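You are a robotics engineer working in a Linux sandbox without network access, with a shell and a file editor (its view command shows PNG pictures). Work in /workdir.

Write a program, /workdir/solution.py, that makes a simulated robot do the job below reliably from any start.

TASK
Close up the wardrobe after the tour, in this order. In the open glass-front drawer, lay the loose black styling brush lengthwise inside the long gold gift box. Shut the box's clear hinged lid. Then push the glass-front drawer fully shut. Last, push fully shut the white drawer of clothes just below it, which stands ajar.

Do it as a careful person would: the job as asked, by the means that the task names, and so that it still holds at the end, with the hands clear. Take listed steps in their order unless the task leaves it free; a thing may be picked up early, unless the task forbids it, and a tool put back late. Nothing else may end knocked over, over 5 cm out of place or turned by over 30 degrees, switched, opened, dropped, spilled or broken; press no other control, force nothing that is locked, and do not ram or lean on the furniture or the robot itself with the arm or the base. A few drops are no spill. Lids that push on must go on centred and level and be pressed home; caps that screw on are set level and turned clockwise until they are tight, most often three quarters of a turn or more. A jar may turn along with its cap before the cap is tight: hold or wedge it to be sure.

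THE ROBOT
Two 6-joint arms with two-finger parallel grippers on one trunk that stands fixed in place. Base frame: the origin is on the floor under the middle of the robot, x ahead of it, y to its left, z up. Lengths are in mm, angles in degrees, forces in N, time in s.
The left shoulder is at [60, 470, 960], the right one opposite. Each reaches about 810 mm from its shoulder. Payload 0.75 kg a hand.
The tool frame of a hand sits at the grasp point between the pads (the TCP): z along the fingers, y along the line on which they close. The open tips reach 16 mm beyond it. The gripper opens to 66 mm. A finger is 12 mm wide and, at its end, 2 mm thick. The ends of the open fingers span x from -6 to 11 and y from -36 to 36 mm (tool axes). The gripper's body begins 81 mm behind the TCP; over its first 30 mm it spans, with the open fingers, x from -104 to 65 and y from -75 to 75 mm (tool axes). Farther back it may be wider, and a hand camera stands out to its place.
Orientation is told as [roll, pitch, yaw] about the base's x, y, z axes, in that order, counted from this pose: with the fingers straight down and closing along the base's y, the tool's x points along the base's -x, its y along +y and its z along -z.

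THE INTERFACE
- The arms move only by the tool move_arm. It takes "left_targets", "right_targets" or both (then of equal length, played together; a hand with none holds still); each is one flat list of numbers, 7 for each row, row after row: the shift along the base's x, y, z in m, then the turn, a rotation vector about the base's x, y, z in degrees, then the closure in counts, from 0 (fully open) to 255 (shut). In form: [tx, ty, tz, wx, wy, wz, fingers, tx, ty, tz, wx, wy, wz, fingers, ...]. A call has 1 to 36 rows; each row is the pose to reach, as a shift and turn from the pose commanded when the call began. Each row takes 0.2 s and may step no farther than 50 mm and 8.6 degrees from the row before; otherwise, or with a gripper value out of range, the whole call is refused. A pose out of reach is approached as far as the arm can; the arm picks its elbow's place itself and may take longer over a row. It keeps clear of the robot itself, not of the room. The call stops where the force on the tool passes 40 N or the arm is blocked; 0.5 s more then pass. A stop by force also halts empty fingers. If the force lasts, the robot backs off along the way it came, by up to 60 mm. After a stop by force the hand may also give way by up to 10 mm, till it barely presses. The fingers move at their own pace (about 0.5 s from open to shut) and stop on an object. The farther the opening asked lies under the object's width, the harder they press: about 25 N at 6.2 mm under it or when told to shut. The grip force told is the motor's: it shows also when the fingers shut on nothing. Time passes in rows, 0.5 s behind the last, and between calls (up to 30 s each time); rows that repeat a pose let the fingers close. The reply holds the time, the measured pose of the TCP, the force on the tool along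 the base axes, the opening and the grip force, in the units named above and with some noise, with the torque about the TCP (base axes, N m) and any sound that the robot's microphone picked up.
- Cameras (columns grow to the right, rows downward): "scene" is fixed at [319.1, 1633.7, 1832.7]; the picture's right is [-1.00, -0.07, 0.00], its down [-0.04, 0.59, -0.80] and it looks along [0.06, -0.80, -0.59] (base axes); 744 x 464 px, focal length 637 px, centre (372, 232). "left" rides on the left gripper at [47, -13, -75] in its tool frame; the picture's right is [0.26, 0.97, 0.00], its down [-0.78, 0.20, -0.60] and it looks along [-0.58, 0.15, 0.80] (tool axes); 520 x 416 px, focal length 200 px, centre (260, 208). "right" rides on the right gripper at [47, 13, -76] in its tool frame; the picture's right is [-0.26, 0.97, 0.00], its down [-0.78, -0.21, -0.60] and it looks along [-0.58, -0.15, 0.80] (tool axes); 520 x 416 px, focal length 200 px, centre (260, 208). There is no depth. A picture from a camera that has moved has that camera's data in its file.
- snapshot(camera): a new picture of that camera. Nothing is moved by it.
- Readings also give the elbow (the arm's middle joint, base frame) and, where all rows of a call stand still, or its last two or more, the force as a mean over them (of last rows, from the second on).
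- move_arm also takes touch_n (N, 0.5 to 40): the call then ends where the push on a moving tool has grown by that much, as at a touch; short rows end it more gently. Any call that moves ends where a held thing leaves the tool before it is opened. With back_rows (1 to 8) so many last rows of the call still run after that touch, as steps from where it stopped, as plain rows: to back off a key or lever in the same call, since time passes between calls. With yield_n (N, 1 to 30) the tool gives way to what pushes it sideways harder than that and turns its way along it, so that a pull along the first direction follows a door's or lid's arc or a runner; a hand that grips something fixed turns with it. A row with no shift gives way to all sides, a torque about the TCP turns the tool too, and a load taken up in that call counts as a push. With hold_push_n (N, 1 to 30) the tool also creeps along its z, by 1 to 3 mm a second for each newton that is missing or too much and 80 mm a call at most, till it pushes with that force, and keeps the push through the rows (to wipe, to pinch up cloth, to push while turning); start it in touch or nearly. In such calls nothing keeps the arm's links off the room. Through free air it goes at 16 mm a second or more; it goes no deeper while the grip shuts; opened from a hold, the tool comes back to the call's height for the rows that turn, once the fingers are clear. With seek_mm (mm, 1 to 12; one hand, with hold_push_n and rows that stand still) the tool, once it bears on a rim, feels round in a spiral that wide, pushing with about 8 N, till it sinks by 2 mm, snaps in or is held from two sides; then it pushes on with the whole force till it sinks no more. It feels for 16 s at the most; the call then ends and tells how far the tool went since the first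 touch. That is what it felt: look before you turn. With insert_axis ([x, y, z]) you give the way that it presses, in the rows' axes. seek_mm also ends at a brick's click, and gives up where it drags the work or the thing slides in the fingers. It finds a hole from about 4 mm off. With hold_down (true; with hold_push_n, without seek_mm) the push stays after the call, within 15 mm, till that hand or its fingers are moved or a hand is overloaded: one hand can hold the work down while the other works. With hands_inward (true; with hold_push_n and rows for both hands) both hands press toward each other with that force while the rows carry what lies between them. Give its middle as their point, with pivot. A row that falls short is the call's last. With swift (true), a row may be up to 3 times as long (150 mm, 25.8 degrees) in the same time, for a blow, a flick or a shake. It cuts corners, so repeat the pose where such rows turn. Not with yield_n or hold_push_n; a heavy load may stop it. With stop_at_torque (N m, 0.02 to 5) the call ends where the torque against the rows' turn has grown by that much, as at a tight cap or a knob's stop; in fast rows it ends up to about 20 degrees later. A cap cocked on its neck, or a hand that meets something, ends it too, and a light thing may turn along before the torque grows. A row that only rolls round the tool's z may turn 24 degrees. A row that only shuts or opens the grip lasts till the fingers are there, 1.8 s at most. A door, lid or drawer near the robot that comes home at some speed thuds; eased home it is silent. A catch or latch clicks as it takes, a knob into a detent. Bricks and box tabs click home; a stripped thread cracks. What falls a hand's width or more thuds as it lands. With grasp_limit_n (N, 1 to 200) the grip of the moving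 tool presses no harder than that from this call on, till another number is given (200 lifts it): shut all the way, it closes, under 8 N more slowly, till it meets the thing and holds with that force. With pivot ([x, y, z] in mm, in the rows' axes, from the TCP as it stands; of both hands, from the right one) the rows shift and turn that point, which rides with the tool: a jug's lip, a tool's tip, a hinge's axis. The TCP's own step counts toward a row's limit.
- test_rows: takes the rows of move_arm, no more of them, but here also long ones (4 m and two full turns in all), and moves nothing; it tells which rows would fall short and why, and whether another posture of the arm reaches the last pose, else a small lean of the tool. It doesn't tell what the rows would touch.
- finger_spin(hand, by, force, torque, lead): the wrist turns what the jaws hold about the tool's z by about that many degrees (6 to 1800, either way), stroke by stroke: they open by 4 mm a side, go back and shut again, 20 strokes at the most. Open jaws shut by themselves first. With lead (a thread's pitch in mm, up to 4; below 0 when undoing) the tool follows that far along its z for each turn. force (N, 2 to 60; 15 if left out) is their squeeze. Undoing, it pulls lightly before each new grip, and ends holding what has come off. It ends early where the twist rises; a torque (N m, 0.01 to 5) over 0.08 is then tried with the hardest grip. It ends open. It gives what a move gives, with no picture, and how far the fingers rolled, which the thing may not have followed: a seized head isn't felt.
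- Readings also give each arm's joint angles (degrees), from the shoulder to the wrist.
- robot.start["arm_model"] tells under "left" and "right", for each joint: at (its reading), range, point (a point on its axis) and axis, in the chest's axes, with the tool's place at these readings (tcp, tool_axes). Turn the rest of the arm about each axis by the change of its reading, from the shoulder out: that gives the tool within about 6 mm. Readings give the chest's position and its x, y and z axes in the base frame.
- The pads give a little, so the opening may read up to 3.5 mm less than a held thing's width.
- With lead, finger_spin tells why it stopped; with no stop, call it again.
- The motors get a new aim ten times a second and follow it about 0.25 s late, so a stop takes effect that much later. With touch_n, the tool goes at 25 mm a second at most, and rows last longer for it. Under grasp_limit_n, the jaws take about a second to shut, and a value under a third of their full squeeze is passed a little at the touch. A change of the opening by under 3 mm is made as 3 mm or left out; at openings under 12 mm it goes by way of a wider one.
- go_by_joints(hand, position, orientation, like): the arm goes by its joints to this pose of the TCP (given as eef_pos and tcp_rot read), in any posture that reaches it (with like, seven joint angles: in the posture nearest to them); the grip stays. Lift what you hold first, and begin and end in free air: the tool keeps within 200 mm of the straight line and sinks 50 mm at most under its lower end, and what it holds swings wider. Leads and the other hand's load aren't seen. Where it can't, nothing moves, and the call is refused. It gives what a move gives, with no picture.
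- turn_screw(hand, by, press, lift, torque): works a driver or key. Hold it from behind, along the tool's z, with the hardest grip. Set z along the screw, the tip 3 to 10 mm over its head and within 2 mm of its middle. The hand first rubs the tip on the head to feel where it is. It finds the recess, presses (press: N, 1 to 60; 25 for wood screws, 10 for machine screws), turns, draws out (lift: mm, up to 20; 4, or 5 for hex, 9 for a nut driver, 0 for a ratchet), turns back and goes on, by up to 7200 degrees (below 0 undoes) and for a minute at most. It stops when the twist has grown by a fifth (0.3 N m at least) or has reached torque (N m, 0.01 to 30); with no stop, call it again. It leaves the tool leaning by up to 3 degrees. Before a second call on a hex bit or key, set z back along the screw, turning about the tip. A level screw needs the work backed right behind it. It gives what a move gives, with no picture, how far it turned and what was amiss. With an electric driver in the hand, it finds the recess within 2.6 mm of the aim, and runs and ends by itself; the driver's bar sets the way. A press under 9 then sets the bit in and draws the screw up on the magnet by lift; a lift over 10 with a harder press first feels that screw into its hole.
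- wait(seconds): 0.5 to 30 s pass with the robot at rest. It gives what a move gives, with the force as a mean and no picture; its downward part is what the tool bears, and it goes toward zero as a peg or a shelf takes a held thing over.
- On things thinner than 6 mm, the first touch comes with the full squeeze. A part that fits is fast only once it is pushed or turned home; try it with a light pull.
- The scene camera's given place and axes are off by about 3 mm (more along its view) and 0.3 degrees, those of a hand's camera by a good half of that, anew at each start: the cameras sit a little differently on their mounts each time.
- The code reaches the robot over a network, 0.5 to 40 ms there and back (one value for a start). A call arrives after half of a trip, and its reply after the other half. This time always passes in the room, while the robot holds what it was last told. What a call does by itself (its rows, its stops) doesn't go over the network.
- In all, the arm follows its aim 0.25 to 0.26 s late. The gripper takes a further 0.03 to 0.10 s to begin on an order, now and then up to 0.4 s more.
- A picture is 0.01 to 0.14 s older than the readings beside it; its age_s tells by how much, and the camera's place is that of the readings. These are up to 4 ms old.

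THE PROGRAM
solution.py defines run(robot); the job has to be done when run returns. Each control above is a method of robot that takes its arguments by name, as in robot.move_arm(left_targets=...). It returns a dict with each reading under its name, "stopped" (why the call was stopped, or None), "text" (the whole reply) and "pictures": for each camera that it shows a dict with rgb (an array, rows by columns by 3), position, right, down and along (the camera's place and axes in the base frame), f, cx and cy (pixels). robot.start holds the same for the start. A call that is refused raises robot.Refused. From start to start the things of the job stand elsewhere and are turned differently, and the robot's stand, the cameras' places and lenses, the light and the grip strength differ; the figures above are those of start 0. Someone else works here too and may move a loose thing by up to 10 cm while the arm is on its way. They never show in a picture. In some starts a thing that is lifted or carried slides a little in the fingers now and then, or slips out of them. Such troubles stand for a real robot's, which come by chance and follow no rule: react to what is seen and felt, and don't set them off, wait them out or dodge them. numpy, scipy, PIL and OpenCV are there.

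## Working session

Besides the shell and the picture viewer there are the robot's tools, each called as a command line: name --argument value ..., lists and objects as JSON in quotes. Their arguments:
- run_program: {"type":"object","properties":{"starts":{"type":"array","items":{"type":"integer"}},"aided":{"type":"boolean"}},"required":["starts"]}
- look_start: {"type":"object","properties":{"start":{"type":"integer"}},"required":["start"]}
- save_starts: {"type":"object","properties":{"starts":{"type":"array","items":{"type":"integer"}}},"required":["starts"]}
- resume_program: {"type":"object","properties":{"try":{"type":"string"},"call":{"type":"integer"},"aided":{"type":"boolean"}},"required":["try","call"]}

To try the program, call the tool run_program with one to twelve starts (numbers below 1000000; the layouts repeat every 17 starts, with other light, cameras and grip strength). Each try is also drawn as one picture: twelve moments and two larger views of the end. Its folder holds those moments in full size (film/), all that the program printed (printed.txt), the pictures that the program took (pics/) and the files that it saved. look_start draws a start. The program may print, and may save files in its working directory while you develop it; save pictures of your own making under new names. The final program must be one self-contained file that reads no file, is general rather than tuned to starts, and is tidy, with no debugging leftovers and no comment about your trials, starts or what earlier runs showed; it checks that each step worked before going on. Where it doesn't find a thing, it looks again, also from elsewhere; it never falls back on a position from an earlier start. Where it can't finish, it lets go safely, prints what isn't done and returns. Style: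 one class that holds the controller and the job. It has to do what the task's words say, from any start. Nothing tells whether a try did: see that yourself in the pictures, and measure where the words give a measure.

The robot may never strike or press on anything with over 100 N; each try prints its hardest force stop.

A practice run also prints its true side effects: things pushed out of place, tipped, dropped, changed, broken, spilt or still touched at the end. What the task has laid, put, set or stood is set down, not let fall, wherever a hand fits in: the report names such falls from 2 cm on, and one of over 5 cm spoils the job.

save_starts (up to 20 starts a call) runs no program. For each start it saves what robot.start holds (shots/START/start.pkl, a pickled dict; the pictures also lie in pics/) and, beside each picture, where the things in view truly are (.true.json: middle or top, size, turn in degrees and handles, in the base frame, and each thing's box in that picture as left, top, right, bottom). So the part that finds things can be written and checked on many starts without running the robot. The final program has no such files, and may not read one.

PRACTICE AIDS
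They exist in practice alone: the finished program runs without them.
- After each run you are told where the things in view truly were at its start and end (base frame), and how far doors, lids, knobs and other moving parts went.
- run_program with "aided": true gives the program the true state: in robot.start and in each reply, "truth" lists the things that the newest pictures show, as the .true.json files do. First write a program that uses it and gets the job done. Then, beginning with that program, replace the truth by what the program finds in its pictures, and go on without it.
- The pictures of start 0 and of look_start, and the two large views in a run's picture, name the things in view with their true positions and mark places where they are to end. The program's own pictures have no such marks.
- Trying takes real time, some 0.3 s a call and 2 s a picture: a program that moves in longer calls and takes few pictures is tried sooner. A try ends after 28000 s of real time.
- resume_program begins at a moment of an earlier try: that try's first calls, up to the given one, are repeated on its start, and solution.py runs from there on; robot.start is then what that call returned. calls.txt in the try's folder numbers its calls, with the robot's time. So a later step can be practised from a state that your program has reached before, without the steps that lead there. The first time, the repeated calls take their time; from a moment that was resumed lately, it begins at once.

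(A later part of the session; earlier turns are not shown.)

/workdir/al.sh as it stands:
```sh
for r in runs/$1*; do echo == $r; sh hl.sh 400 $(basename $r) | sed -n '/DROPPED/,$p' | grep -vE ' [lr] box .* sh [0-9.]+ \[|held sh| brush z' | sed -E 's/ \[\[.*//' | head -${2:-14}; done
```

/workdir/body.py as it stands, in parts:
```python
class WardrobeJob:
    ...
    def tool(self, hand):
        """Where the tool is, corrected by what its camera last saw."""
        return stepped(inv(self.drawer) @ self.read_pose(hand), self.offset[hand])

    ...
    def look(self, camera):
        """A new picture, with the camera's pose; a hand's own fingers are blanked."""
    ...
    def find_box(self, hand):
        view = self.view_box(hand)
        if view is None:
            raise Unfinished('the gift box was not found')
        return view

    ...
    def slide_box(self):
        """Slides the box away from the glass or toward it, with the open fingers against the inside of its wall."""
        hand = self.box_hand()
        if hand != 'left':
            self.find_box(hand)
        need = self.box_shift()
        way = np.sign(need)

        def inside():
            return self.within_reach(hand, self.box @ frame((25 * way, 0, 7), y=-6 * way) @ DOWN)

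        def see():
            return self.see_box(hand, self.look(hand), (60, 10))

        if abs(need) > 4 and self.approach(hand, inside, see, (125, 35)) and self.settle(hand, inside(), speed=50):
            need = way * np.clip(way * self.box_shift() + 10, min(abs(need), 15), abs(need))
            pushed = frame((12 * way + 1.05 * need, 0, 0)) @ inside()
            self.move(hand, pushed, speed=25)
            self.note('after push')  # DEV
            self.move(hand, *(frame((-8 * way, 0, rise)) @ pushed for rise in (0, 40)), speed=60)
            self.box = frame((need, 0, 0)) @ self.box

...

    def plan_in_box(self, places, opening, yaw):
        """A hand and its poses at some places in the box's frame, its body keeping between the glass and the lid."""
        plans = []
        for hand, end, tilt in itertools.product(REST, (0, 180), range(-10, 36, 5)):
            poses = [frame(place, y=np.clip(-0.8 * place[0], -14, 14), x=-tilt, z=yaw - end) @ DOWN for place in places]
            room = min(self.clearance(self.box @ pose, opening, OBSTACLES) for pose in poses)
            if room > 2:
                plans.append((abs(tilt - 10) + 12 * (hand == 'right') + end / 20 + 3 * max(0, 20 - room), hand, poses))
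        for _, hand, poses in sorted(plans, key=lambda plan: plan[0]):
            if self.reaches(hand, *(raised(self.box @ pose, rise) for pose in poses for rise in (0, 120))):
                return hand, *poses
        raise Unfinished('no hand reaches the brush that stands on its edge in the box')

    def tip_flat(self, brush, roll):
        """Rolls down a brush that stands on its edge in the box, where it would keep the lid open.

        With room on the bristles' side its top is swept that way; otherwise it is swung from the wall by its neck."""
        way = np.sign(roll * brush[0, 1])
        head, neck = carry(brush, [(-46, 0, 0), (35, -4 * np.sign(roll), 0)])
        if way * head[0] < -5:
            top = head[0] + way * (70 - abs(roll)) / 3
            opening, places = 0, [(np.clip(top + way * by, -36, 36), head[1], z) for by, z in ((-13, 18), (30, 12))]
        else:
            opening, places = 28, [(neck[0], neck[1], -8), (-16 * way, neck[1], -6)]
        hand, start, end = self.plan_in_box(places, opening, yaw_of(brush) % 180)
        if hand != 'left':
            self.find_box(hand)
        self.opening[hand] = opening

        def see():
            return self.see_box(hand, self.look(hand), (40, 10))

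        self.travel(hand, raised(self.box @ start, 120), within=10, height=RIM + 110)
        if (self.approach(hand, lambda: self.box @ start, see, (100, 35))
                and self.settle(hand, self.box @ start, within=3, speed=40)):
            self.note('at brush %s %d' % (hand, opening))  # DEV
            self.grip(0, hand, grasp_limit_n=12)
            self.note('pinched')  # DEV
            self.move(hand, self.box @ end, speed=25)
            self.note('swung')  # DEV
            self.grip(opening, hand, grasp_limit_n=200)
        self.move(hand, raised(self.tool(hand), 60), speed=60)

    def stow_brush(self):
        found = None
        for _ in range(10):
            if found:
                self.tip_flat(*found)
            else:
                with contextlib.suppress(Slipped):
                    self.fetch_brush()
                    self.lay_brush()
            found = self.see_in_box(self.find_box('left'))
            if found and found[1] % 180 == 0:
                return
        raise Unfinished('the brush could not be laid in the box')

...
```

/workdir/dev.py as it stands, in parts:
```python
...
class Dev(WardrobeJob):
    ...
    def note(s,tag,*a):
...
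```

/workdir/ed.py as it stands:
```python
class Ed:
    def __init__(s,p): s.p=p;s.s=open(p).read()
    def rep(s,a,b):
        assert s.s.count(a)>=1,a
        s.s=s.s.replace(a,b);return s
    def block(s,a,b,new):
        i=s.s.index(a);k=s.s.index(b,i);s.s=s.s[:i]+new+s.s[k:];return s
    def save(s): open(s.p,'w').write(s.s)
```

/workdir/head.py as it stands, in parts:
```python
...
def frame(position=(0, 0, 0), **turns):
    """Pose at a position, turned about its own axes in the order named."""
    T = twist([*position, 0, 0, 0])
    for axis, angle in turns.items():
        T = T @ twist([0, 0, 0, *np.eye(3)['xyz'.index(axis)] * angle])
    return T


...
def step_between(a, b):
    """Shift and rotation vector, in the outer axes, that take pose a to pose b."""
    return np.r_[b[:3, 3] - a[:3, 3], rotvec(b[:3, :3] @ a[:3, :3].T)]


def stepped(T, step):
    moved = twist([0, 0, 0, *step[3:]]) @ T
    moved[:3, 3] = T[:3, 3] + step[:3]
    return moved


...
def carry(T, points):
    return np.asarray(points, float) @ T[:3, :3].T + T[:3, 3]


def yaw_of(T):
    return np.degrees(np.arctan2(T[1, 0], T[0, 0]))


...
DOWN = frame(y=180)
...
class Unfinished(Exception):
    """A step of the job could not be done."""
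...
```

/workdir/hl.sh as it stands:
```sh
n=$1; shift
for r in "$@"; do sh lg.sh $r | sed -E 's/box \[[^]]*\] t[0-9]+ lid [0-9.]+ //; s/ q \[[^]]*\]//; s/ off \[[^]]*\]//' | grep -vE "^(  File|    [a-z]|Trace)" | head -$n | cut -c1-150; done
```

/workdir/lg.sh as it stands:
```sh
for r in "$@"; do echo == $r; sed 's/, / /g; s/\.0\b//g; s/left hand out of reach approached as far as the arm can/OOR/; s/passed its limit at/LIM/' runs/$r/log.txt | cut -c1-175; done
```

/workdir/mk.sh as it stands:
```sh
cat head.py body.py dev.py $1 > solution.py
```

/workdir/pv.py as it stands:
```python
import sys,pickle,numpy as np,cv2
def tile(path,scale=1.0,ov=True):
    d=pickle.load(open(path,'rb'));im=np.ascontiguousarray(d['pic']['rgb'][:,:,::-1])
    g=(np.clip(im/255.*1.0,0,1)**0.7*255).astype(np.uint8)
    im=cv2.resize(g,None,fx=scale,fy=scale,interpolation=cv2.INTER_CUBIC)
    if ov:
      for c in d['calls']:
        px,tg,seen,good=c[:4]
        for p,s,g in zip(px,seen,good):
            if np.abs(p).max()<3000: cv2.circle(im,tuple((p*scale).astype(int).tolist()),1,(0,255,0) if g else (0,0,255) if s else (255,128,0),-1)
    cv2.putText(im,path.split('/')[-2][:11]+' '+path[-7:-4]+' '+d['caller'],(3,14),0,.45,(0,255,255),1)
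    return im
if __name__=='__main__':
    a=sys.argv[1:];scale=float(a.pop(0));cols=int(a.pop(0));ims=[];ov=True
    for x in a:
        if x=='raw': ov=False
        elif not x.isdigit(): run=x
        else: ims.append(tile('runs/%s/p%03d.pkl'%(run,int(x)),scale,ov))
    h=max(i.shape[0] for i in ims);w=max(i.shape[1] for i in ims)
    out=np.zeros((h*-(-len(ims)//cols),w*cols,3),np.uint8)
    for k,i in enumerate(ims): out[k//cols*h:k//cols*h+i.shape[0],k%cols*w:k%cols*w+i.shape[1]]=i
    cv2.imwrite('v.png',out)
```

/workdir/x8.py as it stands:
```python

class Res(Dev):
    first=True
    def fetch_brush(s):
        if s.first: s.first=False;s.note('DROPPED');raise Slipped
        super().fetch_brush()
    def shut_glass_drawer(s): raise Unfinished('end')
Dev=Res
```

```bash
cd /workdir; for n in 053 054 055 056; do sh al.sh $n 20 | sed -E 's/ F \[[^]]*\]//; s/(SEATED[^]]*\]).*/\1/' | grep -v -E "pressed|arc|heard" | head -11; done
```

```text
== runs/053_start306
  > DROPPED 136.8 [88.3 -325.1 878] w 66 brush [72.4 -328.6 89.2 728] t64
SEATED sc 0.58 roll 58 [-18 3 90]
  > at brush left 28 145.1 [77.1 -296.5 741.5] w 28 brush [72.4 -328.6 89.2 728] t64
  > pinched 147.3 [79.3 -297.1 741.6] w 15.2 brush [75.4 -328.3 89.2 728] t72
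  > swung 149.2 [103.6 -292.7 738.9] w 13.6 brush [103 -322.8 86.2 727] t69
SEATED sc 0.62 roll 58 [4.4 4.6 86]
  > at brush left 28 162.1 [106.5 -294.7 740.6] w 27.6 brush [98.2 -325.2 85.2 730] t58
  > pinched 164.3 [108.1 -294.4 740.6] w 14.8 brush [103.2 -325.7 81.2 730] t61
  > swung 165.7 [106.4 -291.3 738.6] w 14.2 brush [102 -322.8 83.2 729] t62
SEATED sc 0.64 roll 58 [5.9 4.6 84]
== runs/054_start308
  > DROPPED 129.2 [81.6 -306.5 878.4] w 65.7 brush [71.4 -338.1 -90.2 730] t58
SEATED sc 0.58 roll -58 [-16.5 -4.4 -90]
  > at brush right 28 152.4 [76.7 -374.8 739.1] w 27.9 brush [71.4 -338.1 -90.2 730] t58
  > pinched 154.4 [77.1 -374.5 738] w 15.2 brush [75.4 -338.5 -92.2 731] t74
  > swung 156.1 [102 -376.3 738.8] w 12.7 brush [104.8 -346.2 -89.2 729] t70
SEATED sc 0.62 roll -58 [5.8 -6.2 -90]
  > at brush right 0 188.3 [109.1 -298.4 766.8] w 0 brush [99.9 -344.8 -88.2 730] t58
  > pinched 189.4 [109.1 -298.4 766.5] w 0 brush [99.9 -344.8 -88.2 730] t58
  > swung 191.8 [65.4 -300 762.4] w 0 brush [72.7 -345.3 -95.2 725] t0
SEATED sc 0.80 roll 0 [-19.7 -3.7 -98]
== runs/055_start1001
  > DROPPED 66.4 [86.3 -319.4 870.2] w 65.9 brush [96.2 -341.4 -101.2 730] t58
SEATED sc 0.59 roll 58 [4.4 -6.1 -100]
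  > at brush right 28 87.8 [85.5 -371.1 741.2] w 28.2 brush [96.2 -341.4 -101.2 730] t58
  > pinched 89.6 [86.5 -370.3 740.2] w 14.7 brush [96.2 -341.4 -99.2 730] t62
  > swung 91.2 [74.3 -371.5 741.5] w 13.1 brush [83 -342.2 -100.2 731] t64
SEATED sc 0.58 roll 58 [-9.1 -8.9 -102]
  > at brush right 28 123.3 [72.1 -371.8 739.6] w 28.2 brush [84 -342.3 -101.2 730] t58
  > pinched 125 [72.3 -370.5 738.9] w 13.8 brush [83 -342.2 -102.2 730] t58
  > swung 125.8 [72.3 -374.9 736.3] w 13.4 brush [82.6 -347.2 -101.2 729] t62
SEATED sc 0.58 roll 58 [-9.2 -10.4 -102]
== runs/056_start1001
  > DROPPED 93.1 [86.1 -317.5 868.6] w 65.9 brush [72 -342.2 -85.2 734] t112
SEATED sc 0.67 roll 112 [-22.3 -17.9 -84]
  > at brush left 0 102.2 [51.8 -305.5 766.5] w 0 brush [72 -342.2 -85.2 734] t112
  > pinched 103.4 [51.8 -305.7 766.4] w 0 brush [72 -342.2 -85.2 733] t112
  > swung 105.2 [75.8 -312.3 764.6] w 0 brush [94 -343.2 -80.2 730] t106
SEATED sc 0.38 roll 180 [1.5 -3 -80]
```

```bash
cd /workdir; python - <<'E'
from ed import Ed
e=Ed('body.py')
e.rep('''    def plan_in_box(self, places, opening, yaw):
        """A hand and its poses at some places in the box's frame, its body keeping between the glass and the lid."""''',
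'''    def plan_in_box(self, places, opening):
        """A hand and its poses at some places (x, y, z, yaw) in the box's frame, its body between glass and lid."""''')
e.rep("""            poses = [frame(place, y=np.clip(-0.8 * place[0], -14, 14), x=-tilt, z=yaw - end) @ DOWN for place in places]
""","""            poses = [frame(place, y=np.clip(-0.8 * place[0], -14, 14), x=-tilt, z=yaw - end) @ DOWN
                     for *place, yaw in places]
""")
e.block("    def tip_flat(self, brush, roll):","        if hand != 'left':\n            self.find_box(hand)\n        self.opening",'''    def tip_flat(self, brush, roll, room):
        """Rolls down a brush that stands on its edge in the box, where it would keep the lid open.

        Given room between bristles and wall, its top is swept that way; else it is drawn from the wall by its neck."""
        way, yaw, handle = np.sign(roll * brush[0, 1]), yaw_of(brush) % 180, np.sign(brush[1, 0])
        head, neck = carry(brush, [(-46, 0, 0), (35, -4 * np.sign(roll), 0)])
        if 19 - way * head[0] > room:
            top = head[0] + way * (70 - abs(roll)) / 3
            places = [(np.clip(top + way * by, -36, 36), head[1], z, yaw) for by, z in ((-13, 18), (30, 12))]
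            opening = 0
        else:
            places = [(neck[0], neck[1], -8, yaw), (-17 * way, 35 * handle, -6, 90 - 5 * way * handle)]
            opening = 28
        hand, start, end = self.plan_in_box(places, opening)
''')
e.rep("""        found = None
        for _ in range(10):
            if found:
                self.tip_flat(*found)
""","""        found, rooms = None, itertools.cycle((22, 13))
        for _ in range(10):
            if found:
                self.tip_flat(*found, next(rooms))
""")
e.save()
E
sh mk.sh x8.py
```

```text
(no output)
```

resume_program --try "051_start306" --call 102 --aided true

```text
start 306: the program ran to its end; ended at 189 s after 53 calls; force stops 0; side effects: none; picture: runs/057_start306/film.png
truly, at the start (base frame, mm): styling brush middle [409.0, 519.0, 705.0], turned -105.0 degrees; gift box middle [347.0, 149.0, 717.0], turned -95.0 degrees; gift box lid middle [410.0, 142.0, 794.0], turned to 110.0 degrees (shut 0.0, open 130.0); glass-front drawer middle [596.0, 461.0, 709.0], slid to 360.0 (shut 0.0, open 420.0); mascara tube middle [361.0, 276.0, 694.0], turned -94.0 degrees; headphones middle [607.0, 114.0, 722.0], turned -95.0 degrees; battery case middle [542.0, 330.0, 728.0], turned -94.0 degrees
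truly, at the end (base frame, mm): styling brush middle [346.0, 148.0, 725.0], turned 85.0 degrees; gift box middle [359.0, 146.0, 717.0], turned -96.0 degrees; gift box lid middle [358.0, 145.0, 749.0], turned to -0.0 degrees (shut 0.0, open 130.0); glass-front drawer middle [596.0, 461.0, 709.0], slid to 360.0 (shut 0.0, open 420.0); sweater drawer middle [827.0, 440.0, 523.0], slid to 90.0 (shut 0.0, open 420.0); mascara tube middle [361.0, 276.0, 694.0], turned -94.0 degrees; headphones middle [607.0, 114.0, 722.0], turned -95.0 degrees; battery case middle [542.0, 330.0, 728.0], turned -94.0 degrees; shoe wax lid middle [670.0, -510.0, 867.0], turned -95.0 degrees; plug charger middle [745.0, 196.0, 698.0], turned -65.0 degrees; tin of shoe wax middle [670.0, -510.0, 860.0], turned -95.0 degrees
truly, parts that move: gift box lid turns from 0 (shut) to 130 (open) degrees: 110 at the start, -0 to 130 on the way, -0 at the end; glass-front drawer slides from 0 (shut) to 420 (open) mm: 360 at the start, 360 to 360 on the way, 360 at the end; sweater drawer slides from 0 (shut) to 420 (open) mm: 90 at the start, 90 to 90 on the way, 90 at the end
Stopped: end. Not done: shutting the glass-front drawer, shutting the white drawer.
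```

resume_program --try "048_start1001" --call 44 --aided true

```text
start 1001: the program ran to its end; ended at 162 s after 78 calls; force stops 0; side effects: none; picture: runs/058_start1001/film.png
truly, at the start (base frame, mm): styling brush middle [324.0, 340.0, 705.0], turned -87.0 degrees; gift box middle [341.0, -52.0, 717.0], turned -85.0 degrees; gift box lid middle [405.0, -48.0, 794.0], turned to 110.0 degrees (shut 0.0, open 130.0); glass-front drawer middle [529.0, 300.0, 709.0], slid to 360.0 (shut 0.0, open 420.0); mascara tube middle [332.0, 75.0, 694.0], turned -84.0 degrees; microphone case middle [512.0, 510.0, 781.0], turned -81.0 degrees; battery case middle [499.0, 162.0, 728.0], turned -84.0 degrees; headphones middle [604.0, -39.0, 722.0], turned -85.0 degrees
truly, at the end (base frame, mm): styling brush middle [372.0, -52.0, 725.0], turned -91.0 degrees; gift box middle [358.0, -46.0, 717.0], turned -91.0 degrees; gift box lid middle [357.0, -47.0, 749.0], turned to -0.0 degrees (shut 0.0, open 130.0); glass-front drawer middle [529.0, 300.0, 709.0], slid to 360.0 (shut 0.0, open 420.0); mascara tube middle [332.0, 75.0, 694.0], turned -84.0 degrees; headphones middle [604.0, -39.0, 722.0], turned -85.0 degrees; battery case middle [499.0, 162.0, 728.0], turned -84.0 degrees; microphone case middle [512.0, 510.0, 781.0], turned -81.0 degrees; memory card case middle [381.0, 567.0, 708.0], turned -85.0 degrees; filter wallet middle [279.0, 651.0, 689.0], turned -85.0 degrees; power bank middle [372.0, 704.0, 728.0], turned -85.0 degrees; ring light case middle [581.0, 521.0, 723.0], turned -85.0 degrees; plug charger middle [724.0, 67.0, 698.0], turned -55.0 degrees
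truly, parts that move: gift box lid turns from 0 (shut) to 130 (open) degrees: 110 at the start, -0 to 130 on the way, -0 at the end; glass-front drawer slides from 0 (shut) to 420 (open) mm: 360 at the start, 360 to 360 on the way, 360 at the end
Stopped: end. Not done: shutting the glass-front drawer, shutting the white drawer.
```

resume_program --try "050_start308" --call 67 --aided true

```text
start 308: the program ran to its end; ended at 437 s after 200 calls; force stops 4, the hardest at 41 N; side effects: gold box was pushed out of place; picture: runs/059_start308/film.png
truly, at the start (base frame, mm): styling brush middle [335.0, 258.0, 705.0], turned 132.0 degrees; gift box middle [356.0, -124.0, 717.0], turned -85.0 degrees; gift box lid middle [419.0, -119.0, 794.0], turned to 110.0 degrees (shut 0.0, open 130.0); glass-front drawer middle [544.0, 228.0, 709.0], slid to 360.0 (shut 0.0, open 420.0); mascara tube middle [346.0, 3.0, 694.0], turned -84.0 degrees; headphones middle [618.0, -112.0, 722.0], turned -85.0 degrees; battery case middle [514.0, 90.0, 728.0], turned -84.0 degrees
truly, at the end (base frame, mm): styling brush middle [417.0, -117.0, 730.0], turned -81.0 degrees; gift box middle [432.0, -121.0, 717.0], turned -84.0 degrees; gift box lid middle [505.0, -114.0, 789.0], turned to 122.9 degrees (shut 0.0, open 130.0); glass-front drawer middle [544.0, 228.0, 709.0], slid to 359.7 (shut 0.0, open 420.0); mascara tube middle [347.0, 3.0, 694.0], turned -84.0 degrees; headphones middle [618.0, -111.0, 722.0], turned -85.0 degrees; battery case middle [519.0, 90.0, 728.0], turned -82.0 degrees; camera middle [676.0, 140.0, 730.0], turned -75.0 degrees
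truly, parts that move: gift box lid turns from 0 (shut) to 130 (open) degrees: 110 at the start, 97.9 to 130 on the way, 122.9 at the end; glass-front drawer slides from 0 (shut) to 420 (open) mm: 360 at the start, 359.7 to 360 on the way, 359.7 at the end
Stopped: the brush could not be laid in the box. Not done: laying the brush in the gift box, shutting the box's lid, shutting the glass-front drawer, shutting the white drawer.
```

resume_program --try "050_start303" --call 88 --aided true

```text
start 303: the program ran to its end; ended at 439 s after 201 calls; force stops 0; side effects: gold box was pushed out of place; picture: runs/060_start303/film.png
truly, at the start (base frame, mm): styling brush middle [337.0, 179.0, 705.0], turned -102.0 degrees; gift box middle [288.0, -149.0, 717.0], turned -89.0 degrees; gift box lid middle [351.0, -150.0, 794.0], turned to 110.0 degrees (shut 0.0, open 130.0); glass-front drawer middle [504.0, 187.0, 709.0], slid to 360.0 (shut 0.0, open 420.0); microphone case middle [505.0, 397.0, 781.0], turned -85.0 degrees; battery case middle [463.0, 51.0, 728.0], turned -88.0 degrees; mascara tube middle [289.0, -21.0, 694.0], turned -88.0 degrees; rolled socks middle [767.0, 239.0, 905.0], turned -60.0 degrees; ring light case middle [575.0, 402.0, 723.0], turned -89.0 degrees; camera middle [628.0, 88.0, 730.0], turned -79.0 degrees; memory card case middle [379.0, 465.0, 708.0], turned -89.0 degrees; headphones middle [550.0, -158.0, 722.0], turned -89.0 degrees; rolled belt middle [798.0, 59.0, 899.0], turned -79.0 degrees; sock drawer middle [826.0, 190.0, 912.0], slid to 0.0 (shut 0.0, open 420.0)
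truly, at the end (base frame, mm): styling brush middle [362.0, -143.0, 730.0], turned -97.0 degrees; gift box middle [343.0, -142.0, 717.0], turned -97.0 degrees; gift box lid middle [413.0, -151.0, 790.0], turned to 119.6 degrees (shut 0.0, open 130.0); glass-front drawer middle [504.0, 187.0, 709.0], slid to 360.0 (shut 0.0, open 420.0); sweater drawer middle [736.0, 189.0, 523.0], slid to 90.0 (shut 0.0, open 420.0); mascara tube middle [289.0, -21.0, 694.0], turned -87.0 degrees; headphones middle [550.0, -158.0, 722.0], turned -89.0 degrees; battery case middle [463.0, 51.0, 728.0], turned -88.0 degrees; plug charger middle [679.0, -62.0, 698.0], turned -59.0 degrees; camera middle [628.0, 88.0, 730.0], turned -79.0 degrees; wristwatch middle [750.0, -141.0, 885.0], turned 1.0 degrees
truly, parts that move: gift box lid turns from 0 (shut) to 130 (open) degrees: 110 at the start, 110 to 130 on the way, 119.6 at the end; glass-front drawer slides from 0 (shut) to 420 (open) mm: 360 at the start, 360 to 360 on the way, 360 at the end; sock drawer slides from 0 (shut) to 420 (open) mm: 0 at the start, 0 to 0 on the way, 0 at the end; sweater drawer slides from 0 (shut) to 420 (open) mm: 90 at the start, 90 to 90 on the way, 90 at the end
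Stopped: the brush could not be laid in the box. Not done: laying the brush in the gift box, shutting the box's lid, shutting the glass-front drawer, shutting the white drawer.
```

```bash
cd /workdir; for n in 057 058 059 060; do sh al.sh $n 30 | sed -E 's/ F \[[^]]*\]//; s/(SEATED[^]]*\]).*/\1/' | grep -v -E "pressed|arc|heard|pinched|DROPPED" | head -9; done
```

```text
== runs/057_start306
SEATED sc 0.57 roll 58 [-18 3 90]
  > at brush left 28 145.9 [77.6 -295.8 740.7] w 28 brush [72.4 -328.6 89.2 728] t64
  > swung 150.4 [105.5 -297.2 738.1] w 13.4 brush [107.6 -329.4 91.2 727] t67
SEATED sc 0.66 roll 58 [13.5 -1.4 92]
  > at brush left 0 163 [113.1 -380.5 765.4] w 0 brush [104.9 -332.6 91.2 730] t58
  > swung 166.4 [73.3 -384.6 761.9] w 0 brush [76.8 -333.2 91.2 725] t0
SEATED sc 0.78 roll 0 [-15 -1.6 92]
== runs/058_start1001
SEATED sc 0.58 roll 58 [2.8 -9.1 -102]
  > at brush right 28 90.1 [82.7 -371.3 742.1] w 28.2 brush [96.2 -341.4 -101.2 730] t58
  > swung 93 [74.6 -366.8 740.3] w 13.4 brush [73.7 -334.3 -86.2 729] t62
SEATED sc 0.61 roll 58 [-18 1.7 -86]
  > at brush left 0 112.1 [59.9 -281.9 764.8] w 0 brush [75.8 -333.5 -86.2 730] t58
  > swung 115.6 [105.1 -289.5 776.5] w 0 brush [82.8 -334.2 -88.2 730] t58
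SEATED sc 0.60 roll 58 [-10.6 -4.3 -88]
  > at brush left 0 128.1 [69.4 -282.2 766] w 0 brush [82.8 -334.2 -88.2 730] t58
== runs/059_start308
SEATED sc 0.63 roll 58 [17.9 -3.6 -90]
  > at brush right 28 119.2 [110.5 -371.6 741] w 27.9 brush [112.8 -346 -88.2 730] t58
  > swung 123.2 [78.2 -369.1 741.6] w 13 brush [74.5 -337.4 -84.2 734] t62
SEATED sc 0.68 roll 58 [-17.9 2.1 -88]
  > at brush right 0 156.5 [56.5 -286.6 765.8] w 0 brush [75.4 -338.5 -85.2 730] t58
  > swung 160.2 [98.4 -283.1 756.3] w 0 brush [128.1 -333.3 -90.2 729] t60
SEATED sc 0.64 roll 58 [18 7.4 -90]
  > at brush right 28 194 [123.3 -357.2 740.7] w 27.9 brush [128.1 -333.3 -90.2 729] t60
== runs/060_start303
SEATED sc 0.63 roll 58 [-3 4.5 -74]
  > at brush right 0 127.2 [71.4 -289.6 766.7] w 0 brush [93.5 -328 -73.6 730] t58
  > swung 130.8 [109.4 -290.1 757.9] w 0 brush [123.5 -328.3 -92.6 730] t58
SEATED sc 0.56 roll 58 [17.9 3.6 -90]
  > at brush right 28 164.2 [116.3 -371 739.5] w 27.5 brush [123.5 -328.3 -92.6 730] t58
  > swung 168.1 [87.7 -373.2 744.2] w 13.4 brush [84.5 -331.9 -89.6 731] t59
SEATED sc 0.68 roll 58 [-19.5 -0.7 -88]
  > at brush right 0 201.6 [72.3 -294 765] w 0 brush [84.5 -331.9 -89.6 730] t58
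```

```bash
cd /workdir; cat > x9.py <<'E'

class Res(Dev):
    first=True
    def fetch_brush(s):
        s.note('DROPPED');raise Slipped
    def move(s,hand,*goals,speed=150,**o):
        if speed==25:
            now=s.tool(hand);st=step_between(now,goals[0])
            for f in np.linspace(0,1,7)[1:]:
                super().move(hand,stepped(now,st*f),speed=25);s.note('step');s.look(hand)
            raise Unfinished('end')
        return super().move(hand,*goals,speed=speed,**o)
Dev=Res
E
sh mk.sh x9.py
```

```text
(no output)
```

resume_program --try "050_start303" --call 88 --aided true

```text
start 303: the program ran to its end; ended at 138 s after 41 calls; force stops 0; side effects: none; picture: runs/061_start303/film.png
truly, at the start (base frame, mm): styling brush middle [337.0, 179.0, 705.0], turned -102.0 degrees; gift box middle [288.0, -149.0, 717.0], turned -89.0 degrees; gift box lid middle [351.0, -150.0, 794.0], turned to 110.0 degrees (shut 0.0, open 130.0); glass-front drawer middle [504.0, 187.0, 709.0], slid to 360.0 (shut 0.0, open 420.0); microphone case middle [505.0, 397.0, 781.0], turned -85.0 degrees; battery case middle [463.0, 51.0, 728.0], turned -88.0 degrees; mascara tube middle [289.0, -21.0, 694.0], turned -88.0 degrees; rolled socks middle [767.0, 239.0, 905.0], turned -60.0 degrees; ring light case middle [575.0, 402.0, 723.0], turned -89.0 degrees; camera middle [628.0, 88.0, 730.0], turned -79.0 degrees; memory card case middle [379.0, 465.0, 708.0], turned -89.0 degrees; headphones middle [550.0, -158.0, 722.0], turned -89.0 degrees; rolled belt middle [798.0, 59.0, 899.0], turned -79.0 degrees; sock drawer middle [826.0, 190.0, 912.0], slid to 0.0 (shut 0.0, open 420.0)
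truly, at the end (base frame, mm): styling brush middle [341.0, -141.0, 725.0], turned -82.0 degrees; gift box middle [322.0, -148.0, 717.0], turned -89.0 degrees; gift box lid middle [399.0, -148.0, 786.0], turned to 130.0 degrees (shut 0.0, open 130.0); glass-front drawer middle [504.0, 187.0, 709.0], slid to 360.0 (shut 0.0, open 420.0); mascara tube middle [289.0, -21.0, 694.0], turned -88.0 degrees; battery case middle [463.0, 51.0, 728.0], turned -88.0 degrees; headphones middle [550.0, -158.0, 722.0], turned -89.0 degrees; microphone case middle [505.0, 397.0, 781.0], turned -85.0 degrees; power bank middle [382.0, 602.0, 728.0], turned -89.0 degrees; filter wallet middle [284.0, 558.0, 689.0], turned -89.0 degrees; plug charger middle [679.0, -62.0, 698.0], turned -59.0 degrees; camera middle [628.0, 88.0, 730.0], turned -79.0 degrees; wristwatch middle [750.0, -141.0, 885.0], turned 1.0 degrees; ring light case middle [575.0, 402.0, 723.0], turned -89.0 degrees
truly, parts that move: gift box lid turns from 0 (shut) to 130 (open) degrees: 110 at the start, 110 to 130 on the way, 130 at the end; glass-front drawer slides from 0 (shut) to 420 (open) mm: 360 at the start, 360 to 360 on the way, 360 at the end; sock drawer slides from 0 (shut) to 420 (open) mm: 0 at the start, 0 to 0 on the way, 0 at the end; sweater drawer slides from 0 (shut) to 420 (open) mm: 90 at the start, 90 to 90 on the way, 90 at the end
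Stopped: end. Not done: laying the brush in the gift box, shutting the box's lid, shutting the glass-front drawer, shutting the white drawer.
```

```bash
cd /workdir; r=$(ls runs | tail -1); sh lg.sh $r | grep -E "^  > (step|pinched)" | sed -E 's/ q \[[^]]*\]//; s/t0 lid [0-9.]+//'; n=$(ls runs/$r/p*.pkl | wc -l); python pv.py 0.6 3 raw $r $((n-5)) $((n-3)) $((n-1))
```

```text
  > pinched 129 [70.6 -291.4 767.4] F [2.1 3.2 6.3] w 0 box [96.5 -333.1 0.4]  brush [93.5 -328 -73.6 730] t58
  > step 130 [75.2 -291.8 762.5] F [10.3 15.9 -6.5] w 0 box [96.5 -333.1 0.4]  brush [92.5 -328 -77.6 730] t58
  > step 131.2 [86.8 -290.8 765.1] F [10.6 15.1 -6.6] w 0 box [96.5 -333.1 0.4]  brush [99.6 -327.1 -83.6 731] t43
  > step 132.2 [92.8 -290.2 766.1] F [9.2 15.3 -5] w 0 box [96.5 -333.1 0.4]  brush [103.6 -327.1 -83.6 731] t32
  > step 133.3 [101.6 -289.4 765.2] F [9.6 15 -1.2] w 0 box [96.5 -333.1 0.4]  brush [109.6 -326.2 -83.6 729] t19
  > step 134.3 [105.8 -289.6 762.1] F [2.1 4.7 4.8] w 0 box [96.5 -333.1 0.4]  brush [114.6 -325.2 -82.6 725] t0
  > step 135.4 [113.7 -290.7 760.2] F [2.6 3.1 5.1] w 0 box [96.5 -333.1 0.4]  brush [115.6 -325.3 -82.6 725] t0
```

View /workdir/v.png

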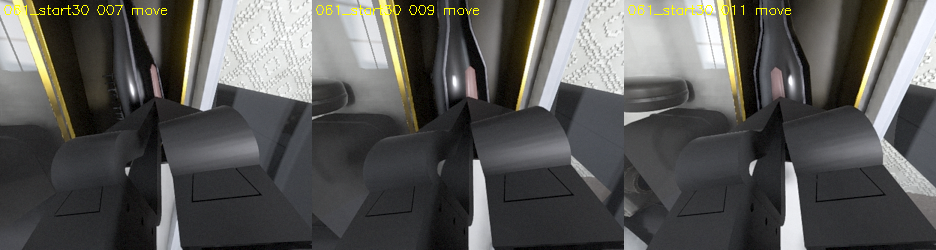

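```bash
cd /workdir && ls && cat final.sh mk.sh && wc -l head.py body.py && cat head.py
```

```text
al.sh
an1.py
ask.pk
ba.py
ba_box.py
ba_brush.py
body.py
body_v1.py
body_v2.py
body_v3a.py
body_v3b.py
body_v4a.py
body_v4b.py
body_v5a.py
body_v5b.py
body_v5c.py
body_v5d.py
body_v6.py
cl.pkl
cl.py
cl2.py
cl3.py
cs.py
db.py
dev.py
ed.py
ev1.py
ev10.py
ev11.py
ev2.py
ev3.py
ev4.py
ev5.py
ev6.py
ev7.py
ev8.py
ev9.py
exp1.py
exp2.py
exp3.py
exp4.py
exp5.py
exp6.py
exp7.py
f1.py
f2.py
f3.py
final.sh
final_v1.py
fr.py
geo.py
head.py
head_v1.py
head_v2.py
head_v3b.py
head_v4a.py
head_v4b.py
head_v5a.py
head_v5b.py
head_v5c.py
head_v5d.py
head_v6.py
hl.sh
hz.py
ims.pk
kin.py
lay.py
lg.sh
lib0.py
lib1.py
mk.sh
mont.py
o.txt
o1.txt
o2.txt
off.py
pics
pv.py
rb.py
rc.py
rm.py
runs
shots
si.py
sm.sh
solution.py
start0
summ.py
t1.py
t2.py
t3.py
t4.py
t5.py
t6.py
t7.py
t8.py
t9.py
tl.sh
tr.py
tv.py
v.png
v1.png
view
vis.py
vw.py
x1.py
x10.py
x2.py
x3.py
x4.py
x5.py
x6.py
x7.py
x8.py
x9.py
zoom.py
cat head.py body.py | grep -v '# DEV$' > solution.py
cat head.py body.py dev.py $1 > solution.py
  183 head.py
 1075 body.py
 1258 total
"""Lays the styling brush in the gift box, shuts the box's lid and pushes both drawers home.

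Poses are 4 x 4 matrices in mm. Unless named otherwise they are given in the drawer's frame: x (u) points into
the wardrobe from the glass front, y (v) runs along the glass to the left, z is the height over the room's floor.
"""
import contextlib
import itertools

import cv2
import numpy as np
from numpy.linalg import inv, norm


def twist(values):
    """Pose from a shift and a rotation vector in degrees."""
    T = np.eye(4)
    T[:3, 3] = values[:3]
    T[:3, :3] = cv2.Rodrigues(np.radians(np.array(values[3:], float)))[0]
    return T


def frame(position=(0, 0, 0), **turns):
    """Pose at a position, turned about its own axes in the order named."""
    T = twist([*position, 0, 0, 0])
    for axis, angle in turns.items():
        T = T @ twist([0, 0, 0, *np.eye(3)['xyz'.index(axis)] * angle])
    return T


def rotvec(T):
    return np.degrees(cv2.Rodrigues(np.ascontiguousarray(T[:3, :3]))[0].ravel())


def step_between(a, b):
    """Shift and rotation vector, in the outer axes, that take pose a to pose b."""
    return np.r_[b[:3, 3] - a[:3, 3], rotvec(b[:3, :3] @ a[:3, :3].T)]


def stepped(T, step):
    moved = twist([0, 0, 0, *step[3:]]) @ T
    moved[:3, 3] = T[:3, 3] + step[:3]
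    return moved


def raised(T, by):
    return frame((0, 0, by)) @ T


def at_height(T, z):
    return raised(T, z - T[2, 3])


def carry(T, points):
    return np.asarray(points, float) @ T[:3, :3].T + T[:3, 3]


def yaw_of(T):
    return np.degrees(np.arctan2(T[1, 0], T[0, 0]))


def outline(stations):
    """Closed outline from one of its two mirrored halves."""
    half = np.array(stations, float)
    return np.vstack([half * (1, -1, 1), half[::-1], half[:1] * (1, -1, 1)])


def edge(corners, channel, side, bleed, spacing=8.0, weight=1.0):
    """Samples along a polyline: point, tangent, way to the side where the channel is high, channel, weight,
    and by how many pixels that side bleeds over the edge in a picture."""
    rows = []
    for a, b in zip(np.array(corners[:-1], float), np.array(corners[1:], float)):
        count = max(1, round(norm(b - a) / spacing))
        tangent = (b - a) / norm(b - a)
        high = side * np.cross(tangent, (0, 0, 1))
        rows += [[*(a + (b - a) * (i + 0.5) / count), *tangent, *high, channel, weight, bleed] for i in range(count)]
    return np.array(rows)


# Picture channels.
LIGHT, GOLD, PINK, TEAL, SILVER, WARM = range(6)

# The wardrobe. Blocks are given by their least and greatest corners.
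FLOOR = 686.0
GLASS_TOP = 838.0
GLASS_CONTRAST = 0.02
CABINET = 362.0
LOW_DRAWER_AJAR = 90.0
BOX_CORNER_V = -334.0
MIDDLE = 100.0
FAR = 2000.0
WALLS = [0, 2, 3]
OBSTACLES = np.array([
    [(-FAR, -FAR, 0), (3, FAR, GLASS_TOP)],  # glass front
    [(0, -FAR, 0), (FAR, FAR, FLOOR - 10)],  # drawer's floor
    [(CABINET, -FAR, 0), (FAR, FAR, FAR)],  # cabinet
    [(0, -FAR, 0), (FAR, -450, 812)],  # drawer's side
    [(188, -FAR, 0), (FAR, 0, 772)],  # from here on, the drawer's stored contents
    [(188, 0, 0), (FAR, FAR, 762)],
    [(225, 100, 0), (FAR, FAR, 803)],
    [(140, 225, 0), (FAR, FAR, 732)],
    [(0, 355, 0), (FAR, FAR, 772)]])

# The box: origin in the middle of its rim, x toward the hinge.
RIM = 748.0
BOX_FLOOR = -42.0
HINGE = np.array([47.0, 0.0, 1.0])
LID = 94.0
LID_OPEN = 130.0
BOX_ROOM = (95.0, 102.0)
BOX_BLOCKS = np.array([
    [(-53, -112, -FAR), (-45, 112, -4)],
    [(45, -112, -FAR), (53, 112, -4)],
    [(-53, -114, -FAR), (53, -105, -4)],
    [(-53, 105, -FAR), (53, 114, -4)],
    *([(47 + 0.8 * z, -112, -FAR), (110, 112, z)] for z in range(5, 76, 10))])
BOX_EDGES = np.vstack(
    [edge([(43.3 * s, -105 * s, 0), (43.3 * s, 105 * s, 0)], GOLD, 1, 0.6) for s in (-1, 1)]
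    + [edge([(40 * s, 106.7 * s, 0), (-40 * s, 106.7 * s, 0)], LIGHT, 1, 0.7, 10, 0.5) for s in (-1, 1)]
    + [edge([(a + s, 108.6 * s, 0), (a - s, 108.6 * s, 0)], GOLD, -1, 0.6, weight=3)
       for a in (-45.5, 46) for s in (-1, 1)])

# The brush: origin in its middle, x from the head to the handle.
BRUSH_HALF_HEIGHT = 19.0
BRUSH_Z = FLOOR + BRUSH_HALF_HEIGHT
BRUSH_HEAD = (-21.0, 0.0, 6.0)
BRUSH_NECK = (22.0, 0.0, 7.0)
BESIDE_NECK = np.array([19.0, 18.0, 1.0])
BESIDE_HEAD = np.array([-35.0, 31.0, 19.0])
PUSH = 38.0
EDGEWISE = (29.0, 48.5)
CARRY = 22.0
DANGLE = 125.0
BRUSH_OUTLINE = outline([(-97, 10, 6), (-79.3, 21.7, 6), (-49.3, 26.8, 6), (-14, 24, 6),
                         (13, 12.6, 4.8), (30.5, 9.9, 4.8), (80.4, 11.6, 4.5), (97, 7, 4.5)])
STRIPE = outline([(-74.3, 1.5, 17.6), (-71, 3.8, 17.6), (-46, 5.5, 19), (-15.8, 4.1, 17.8), (-12.2, 1.5, 17.8)])
STRIPE_EDGES = edge(STRIPE, PINK, -1, 1.2, 4)
STRIPE_EDGES[:, 10] += 3 * np.abs(STRIPE_EDGES[:, 6])
BRUSH_EDGES = np.vstack([edge(BRUSH_OUTLINE, LIGHT, 1, -0.6, 6), STRIPE_EDGES])
TUMBLED_Z = BRUSH_Z - 9
ON_BACK = carry(frame((0, 0, -4), y=5), BRUSH_OUTLINE)
ON_SIDE = BRUSH_OUTLINE * (1, 0.66, 1) + (0, 0, 9)
TUMBLED_EDGES = [edge(corners, LIGHT, 1, -0.6, 6) for corners in (ON_BACK, ON_SIDE)]
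TRIM = np.array([(-94, 9, 9.5), (-79.3, 18.6, 13), (-49.3, 23.3, 14.6), (-14, 20.9, 13.7),
                 (13, 11, 8.8), (30.5, 8.6, 8), (80.4, 9.6, 8.2)])
EDGE_ROLL = 58
LEANING_ROLL = 112
ASKEW = [(725, 0), (770, 0), (727, 17), (727, -17), (748, 14), (748, -14), (742, 28), (742, -28)]  # height, pitch

# The hand, in its tool frame.
DOWN = frame(y=180)
OPEN = 66.0
NARROW = 35.0
EMPTY = 6.0
WRIST = 200.0
FINGER = np.array([(x, y, z) for z, thick, xs in ((16, 2, (-3, 7)), (-7, 11, (-12, 10)), (-30, 20, (-22, 14)),
                                                  (-52, 24, (-31, 24)), (-81, 24, (-31, 24)))
                   for x in xs for y in (0, thick)], float)
BODY = np.array(
    [(x, y, z) for x in (-27, 22) for y in range(-75, 76, 15) for z in (-81, -94, -107)]
    + [(x, y, z) for x, z in ((47, -71), (65, -81), (57, -95)) for y in (-28, 0, 28)]
    + [(x, y, z) for x, z in ((-50, -84), (-75, -87), (-102, -90), (-111, -114), (-90, -135)) for y in (-21, 21)]
    + [(x, y, z) for x in (-35, 35) for y in (-35, 35) for z in (-140, -170, -200)], float)

# The arm.
JOINTS = [0, 1, 3, 4, 5, 6]
JOINT_FRICTION = np.array([0.17, 0.95, 0.52, 0.23, 0.27, 0.17])
JOINT_MARGIN = np.array([10, 3, 8, 20, 6, 8])
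MAX_STRETCH = 568.0
MIN_WRIST_BEND = 16.0
TRAVEL_HEIGHT = 890.0
SIDE = {'left': 1, 'right': -1}
LOOKOUT = frame((235, 0, 1000), y=10) @ DOWN
REST = {'left': frame((290, 430, 1020)) @ DOWN, 'right': frame((270, -400, 1020)) @ DOWN}


class Unfinished(Exception):
    """A step of the job could not be done."""


class Slipped(Exception):
    """The brush is no longer between the fingers."""
```

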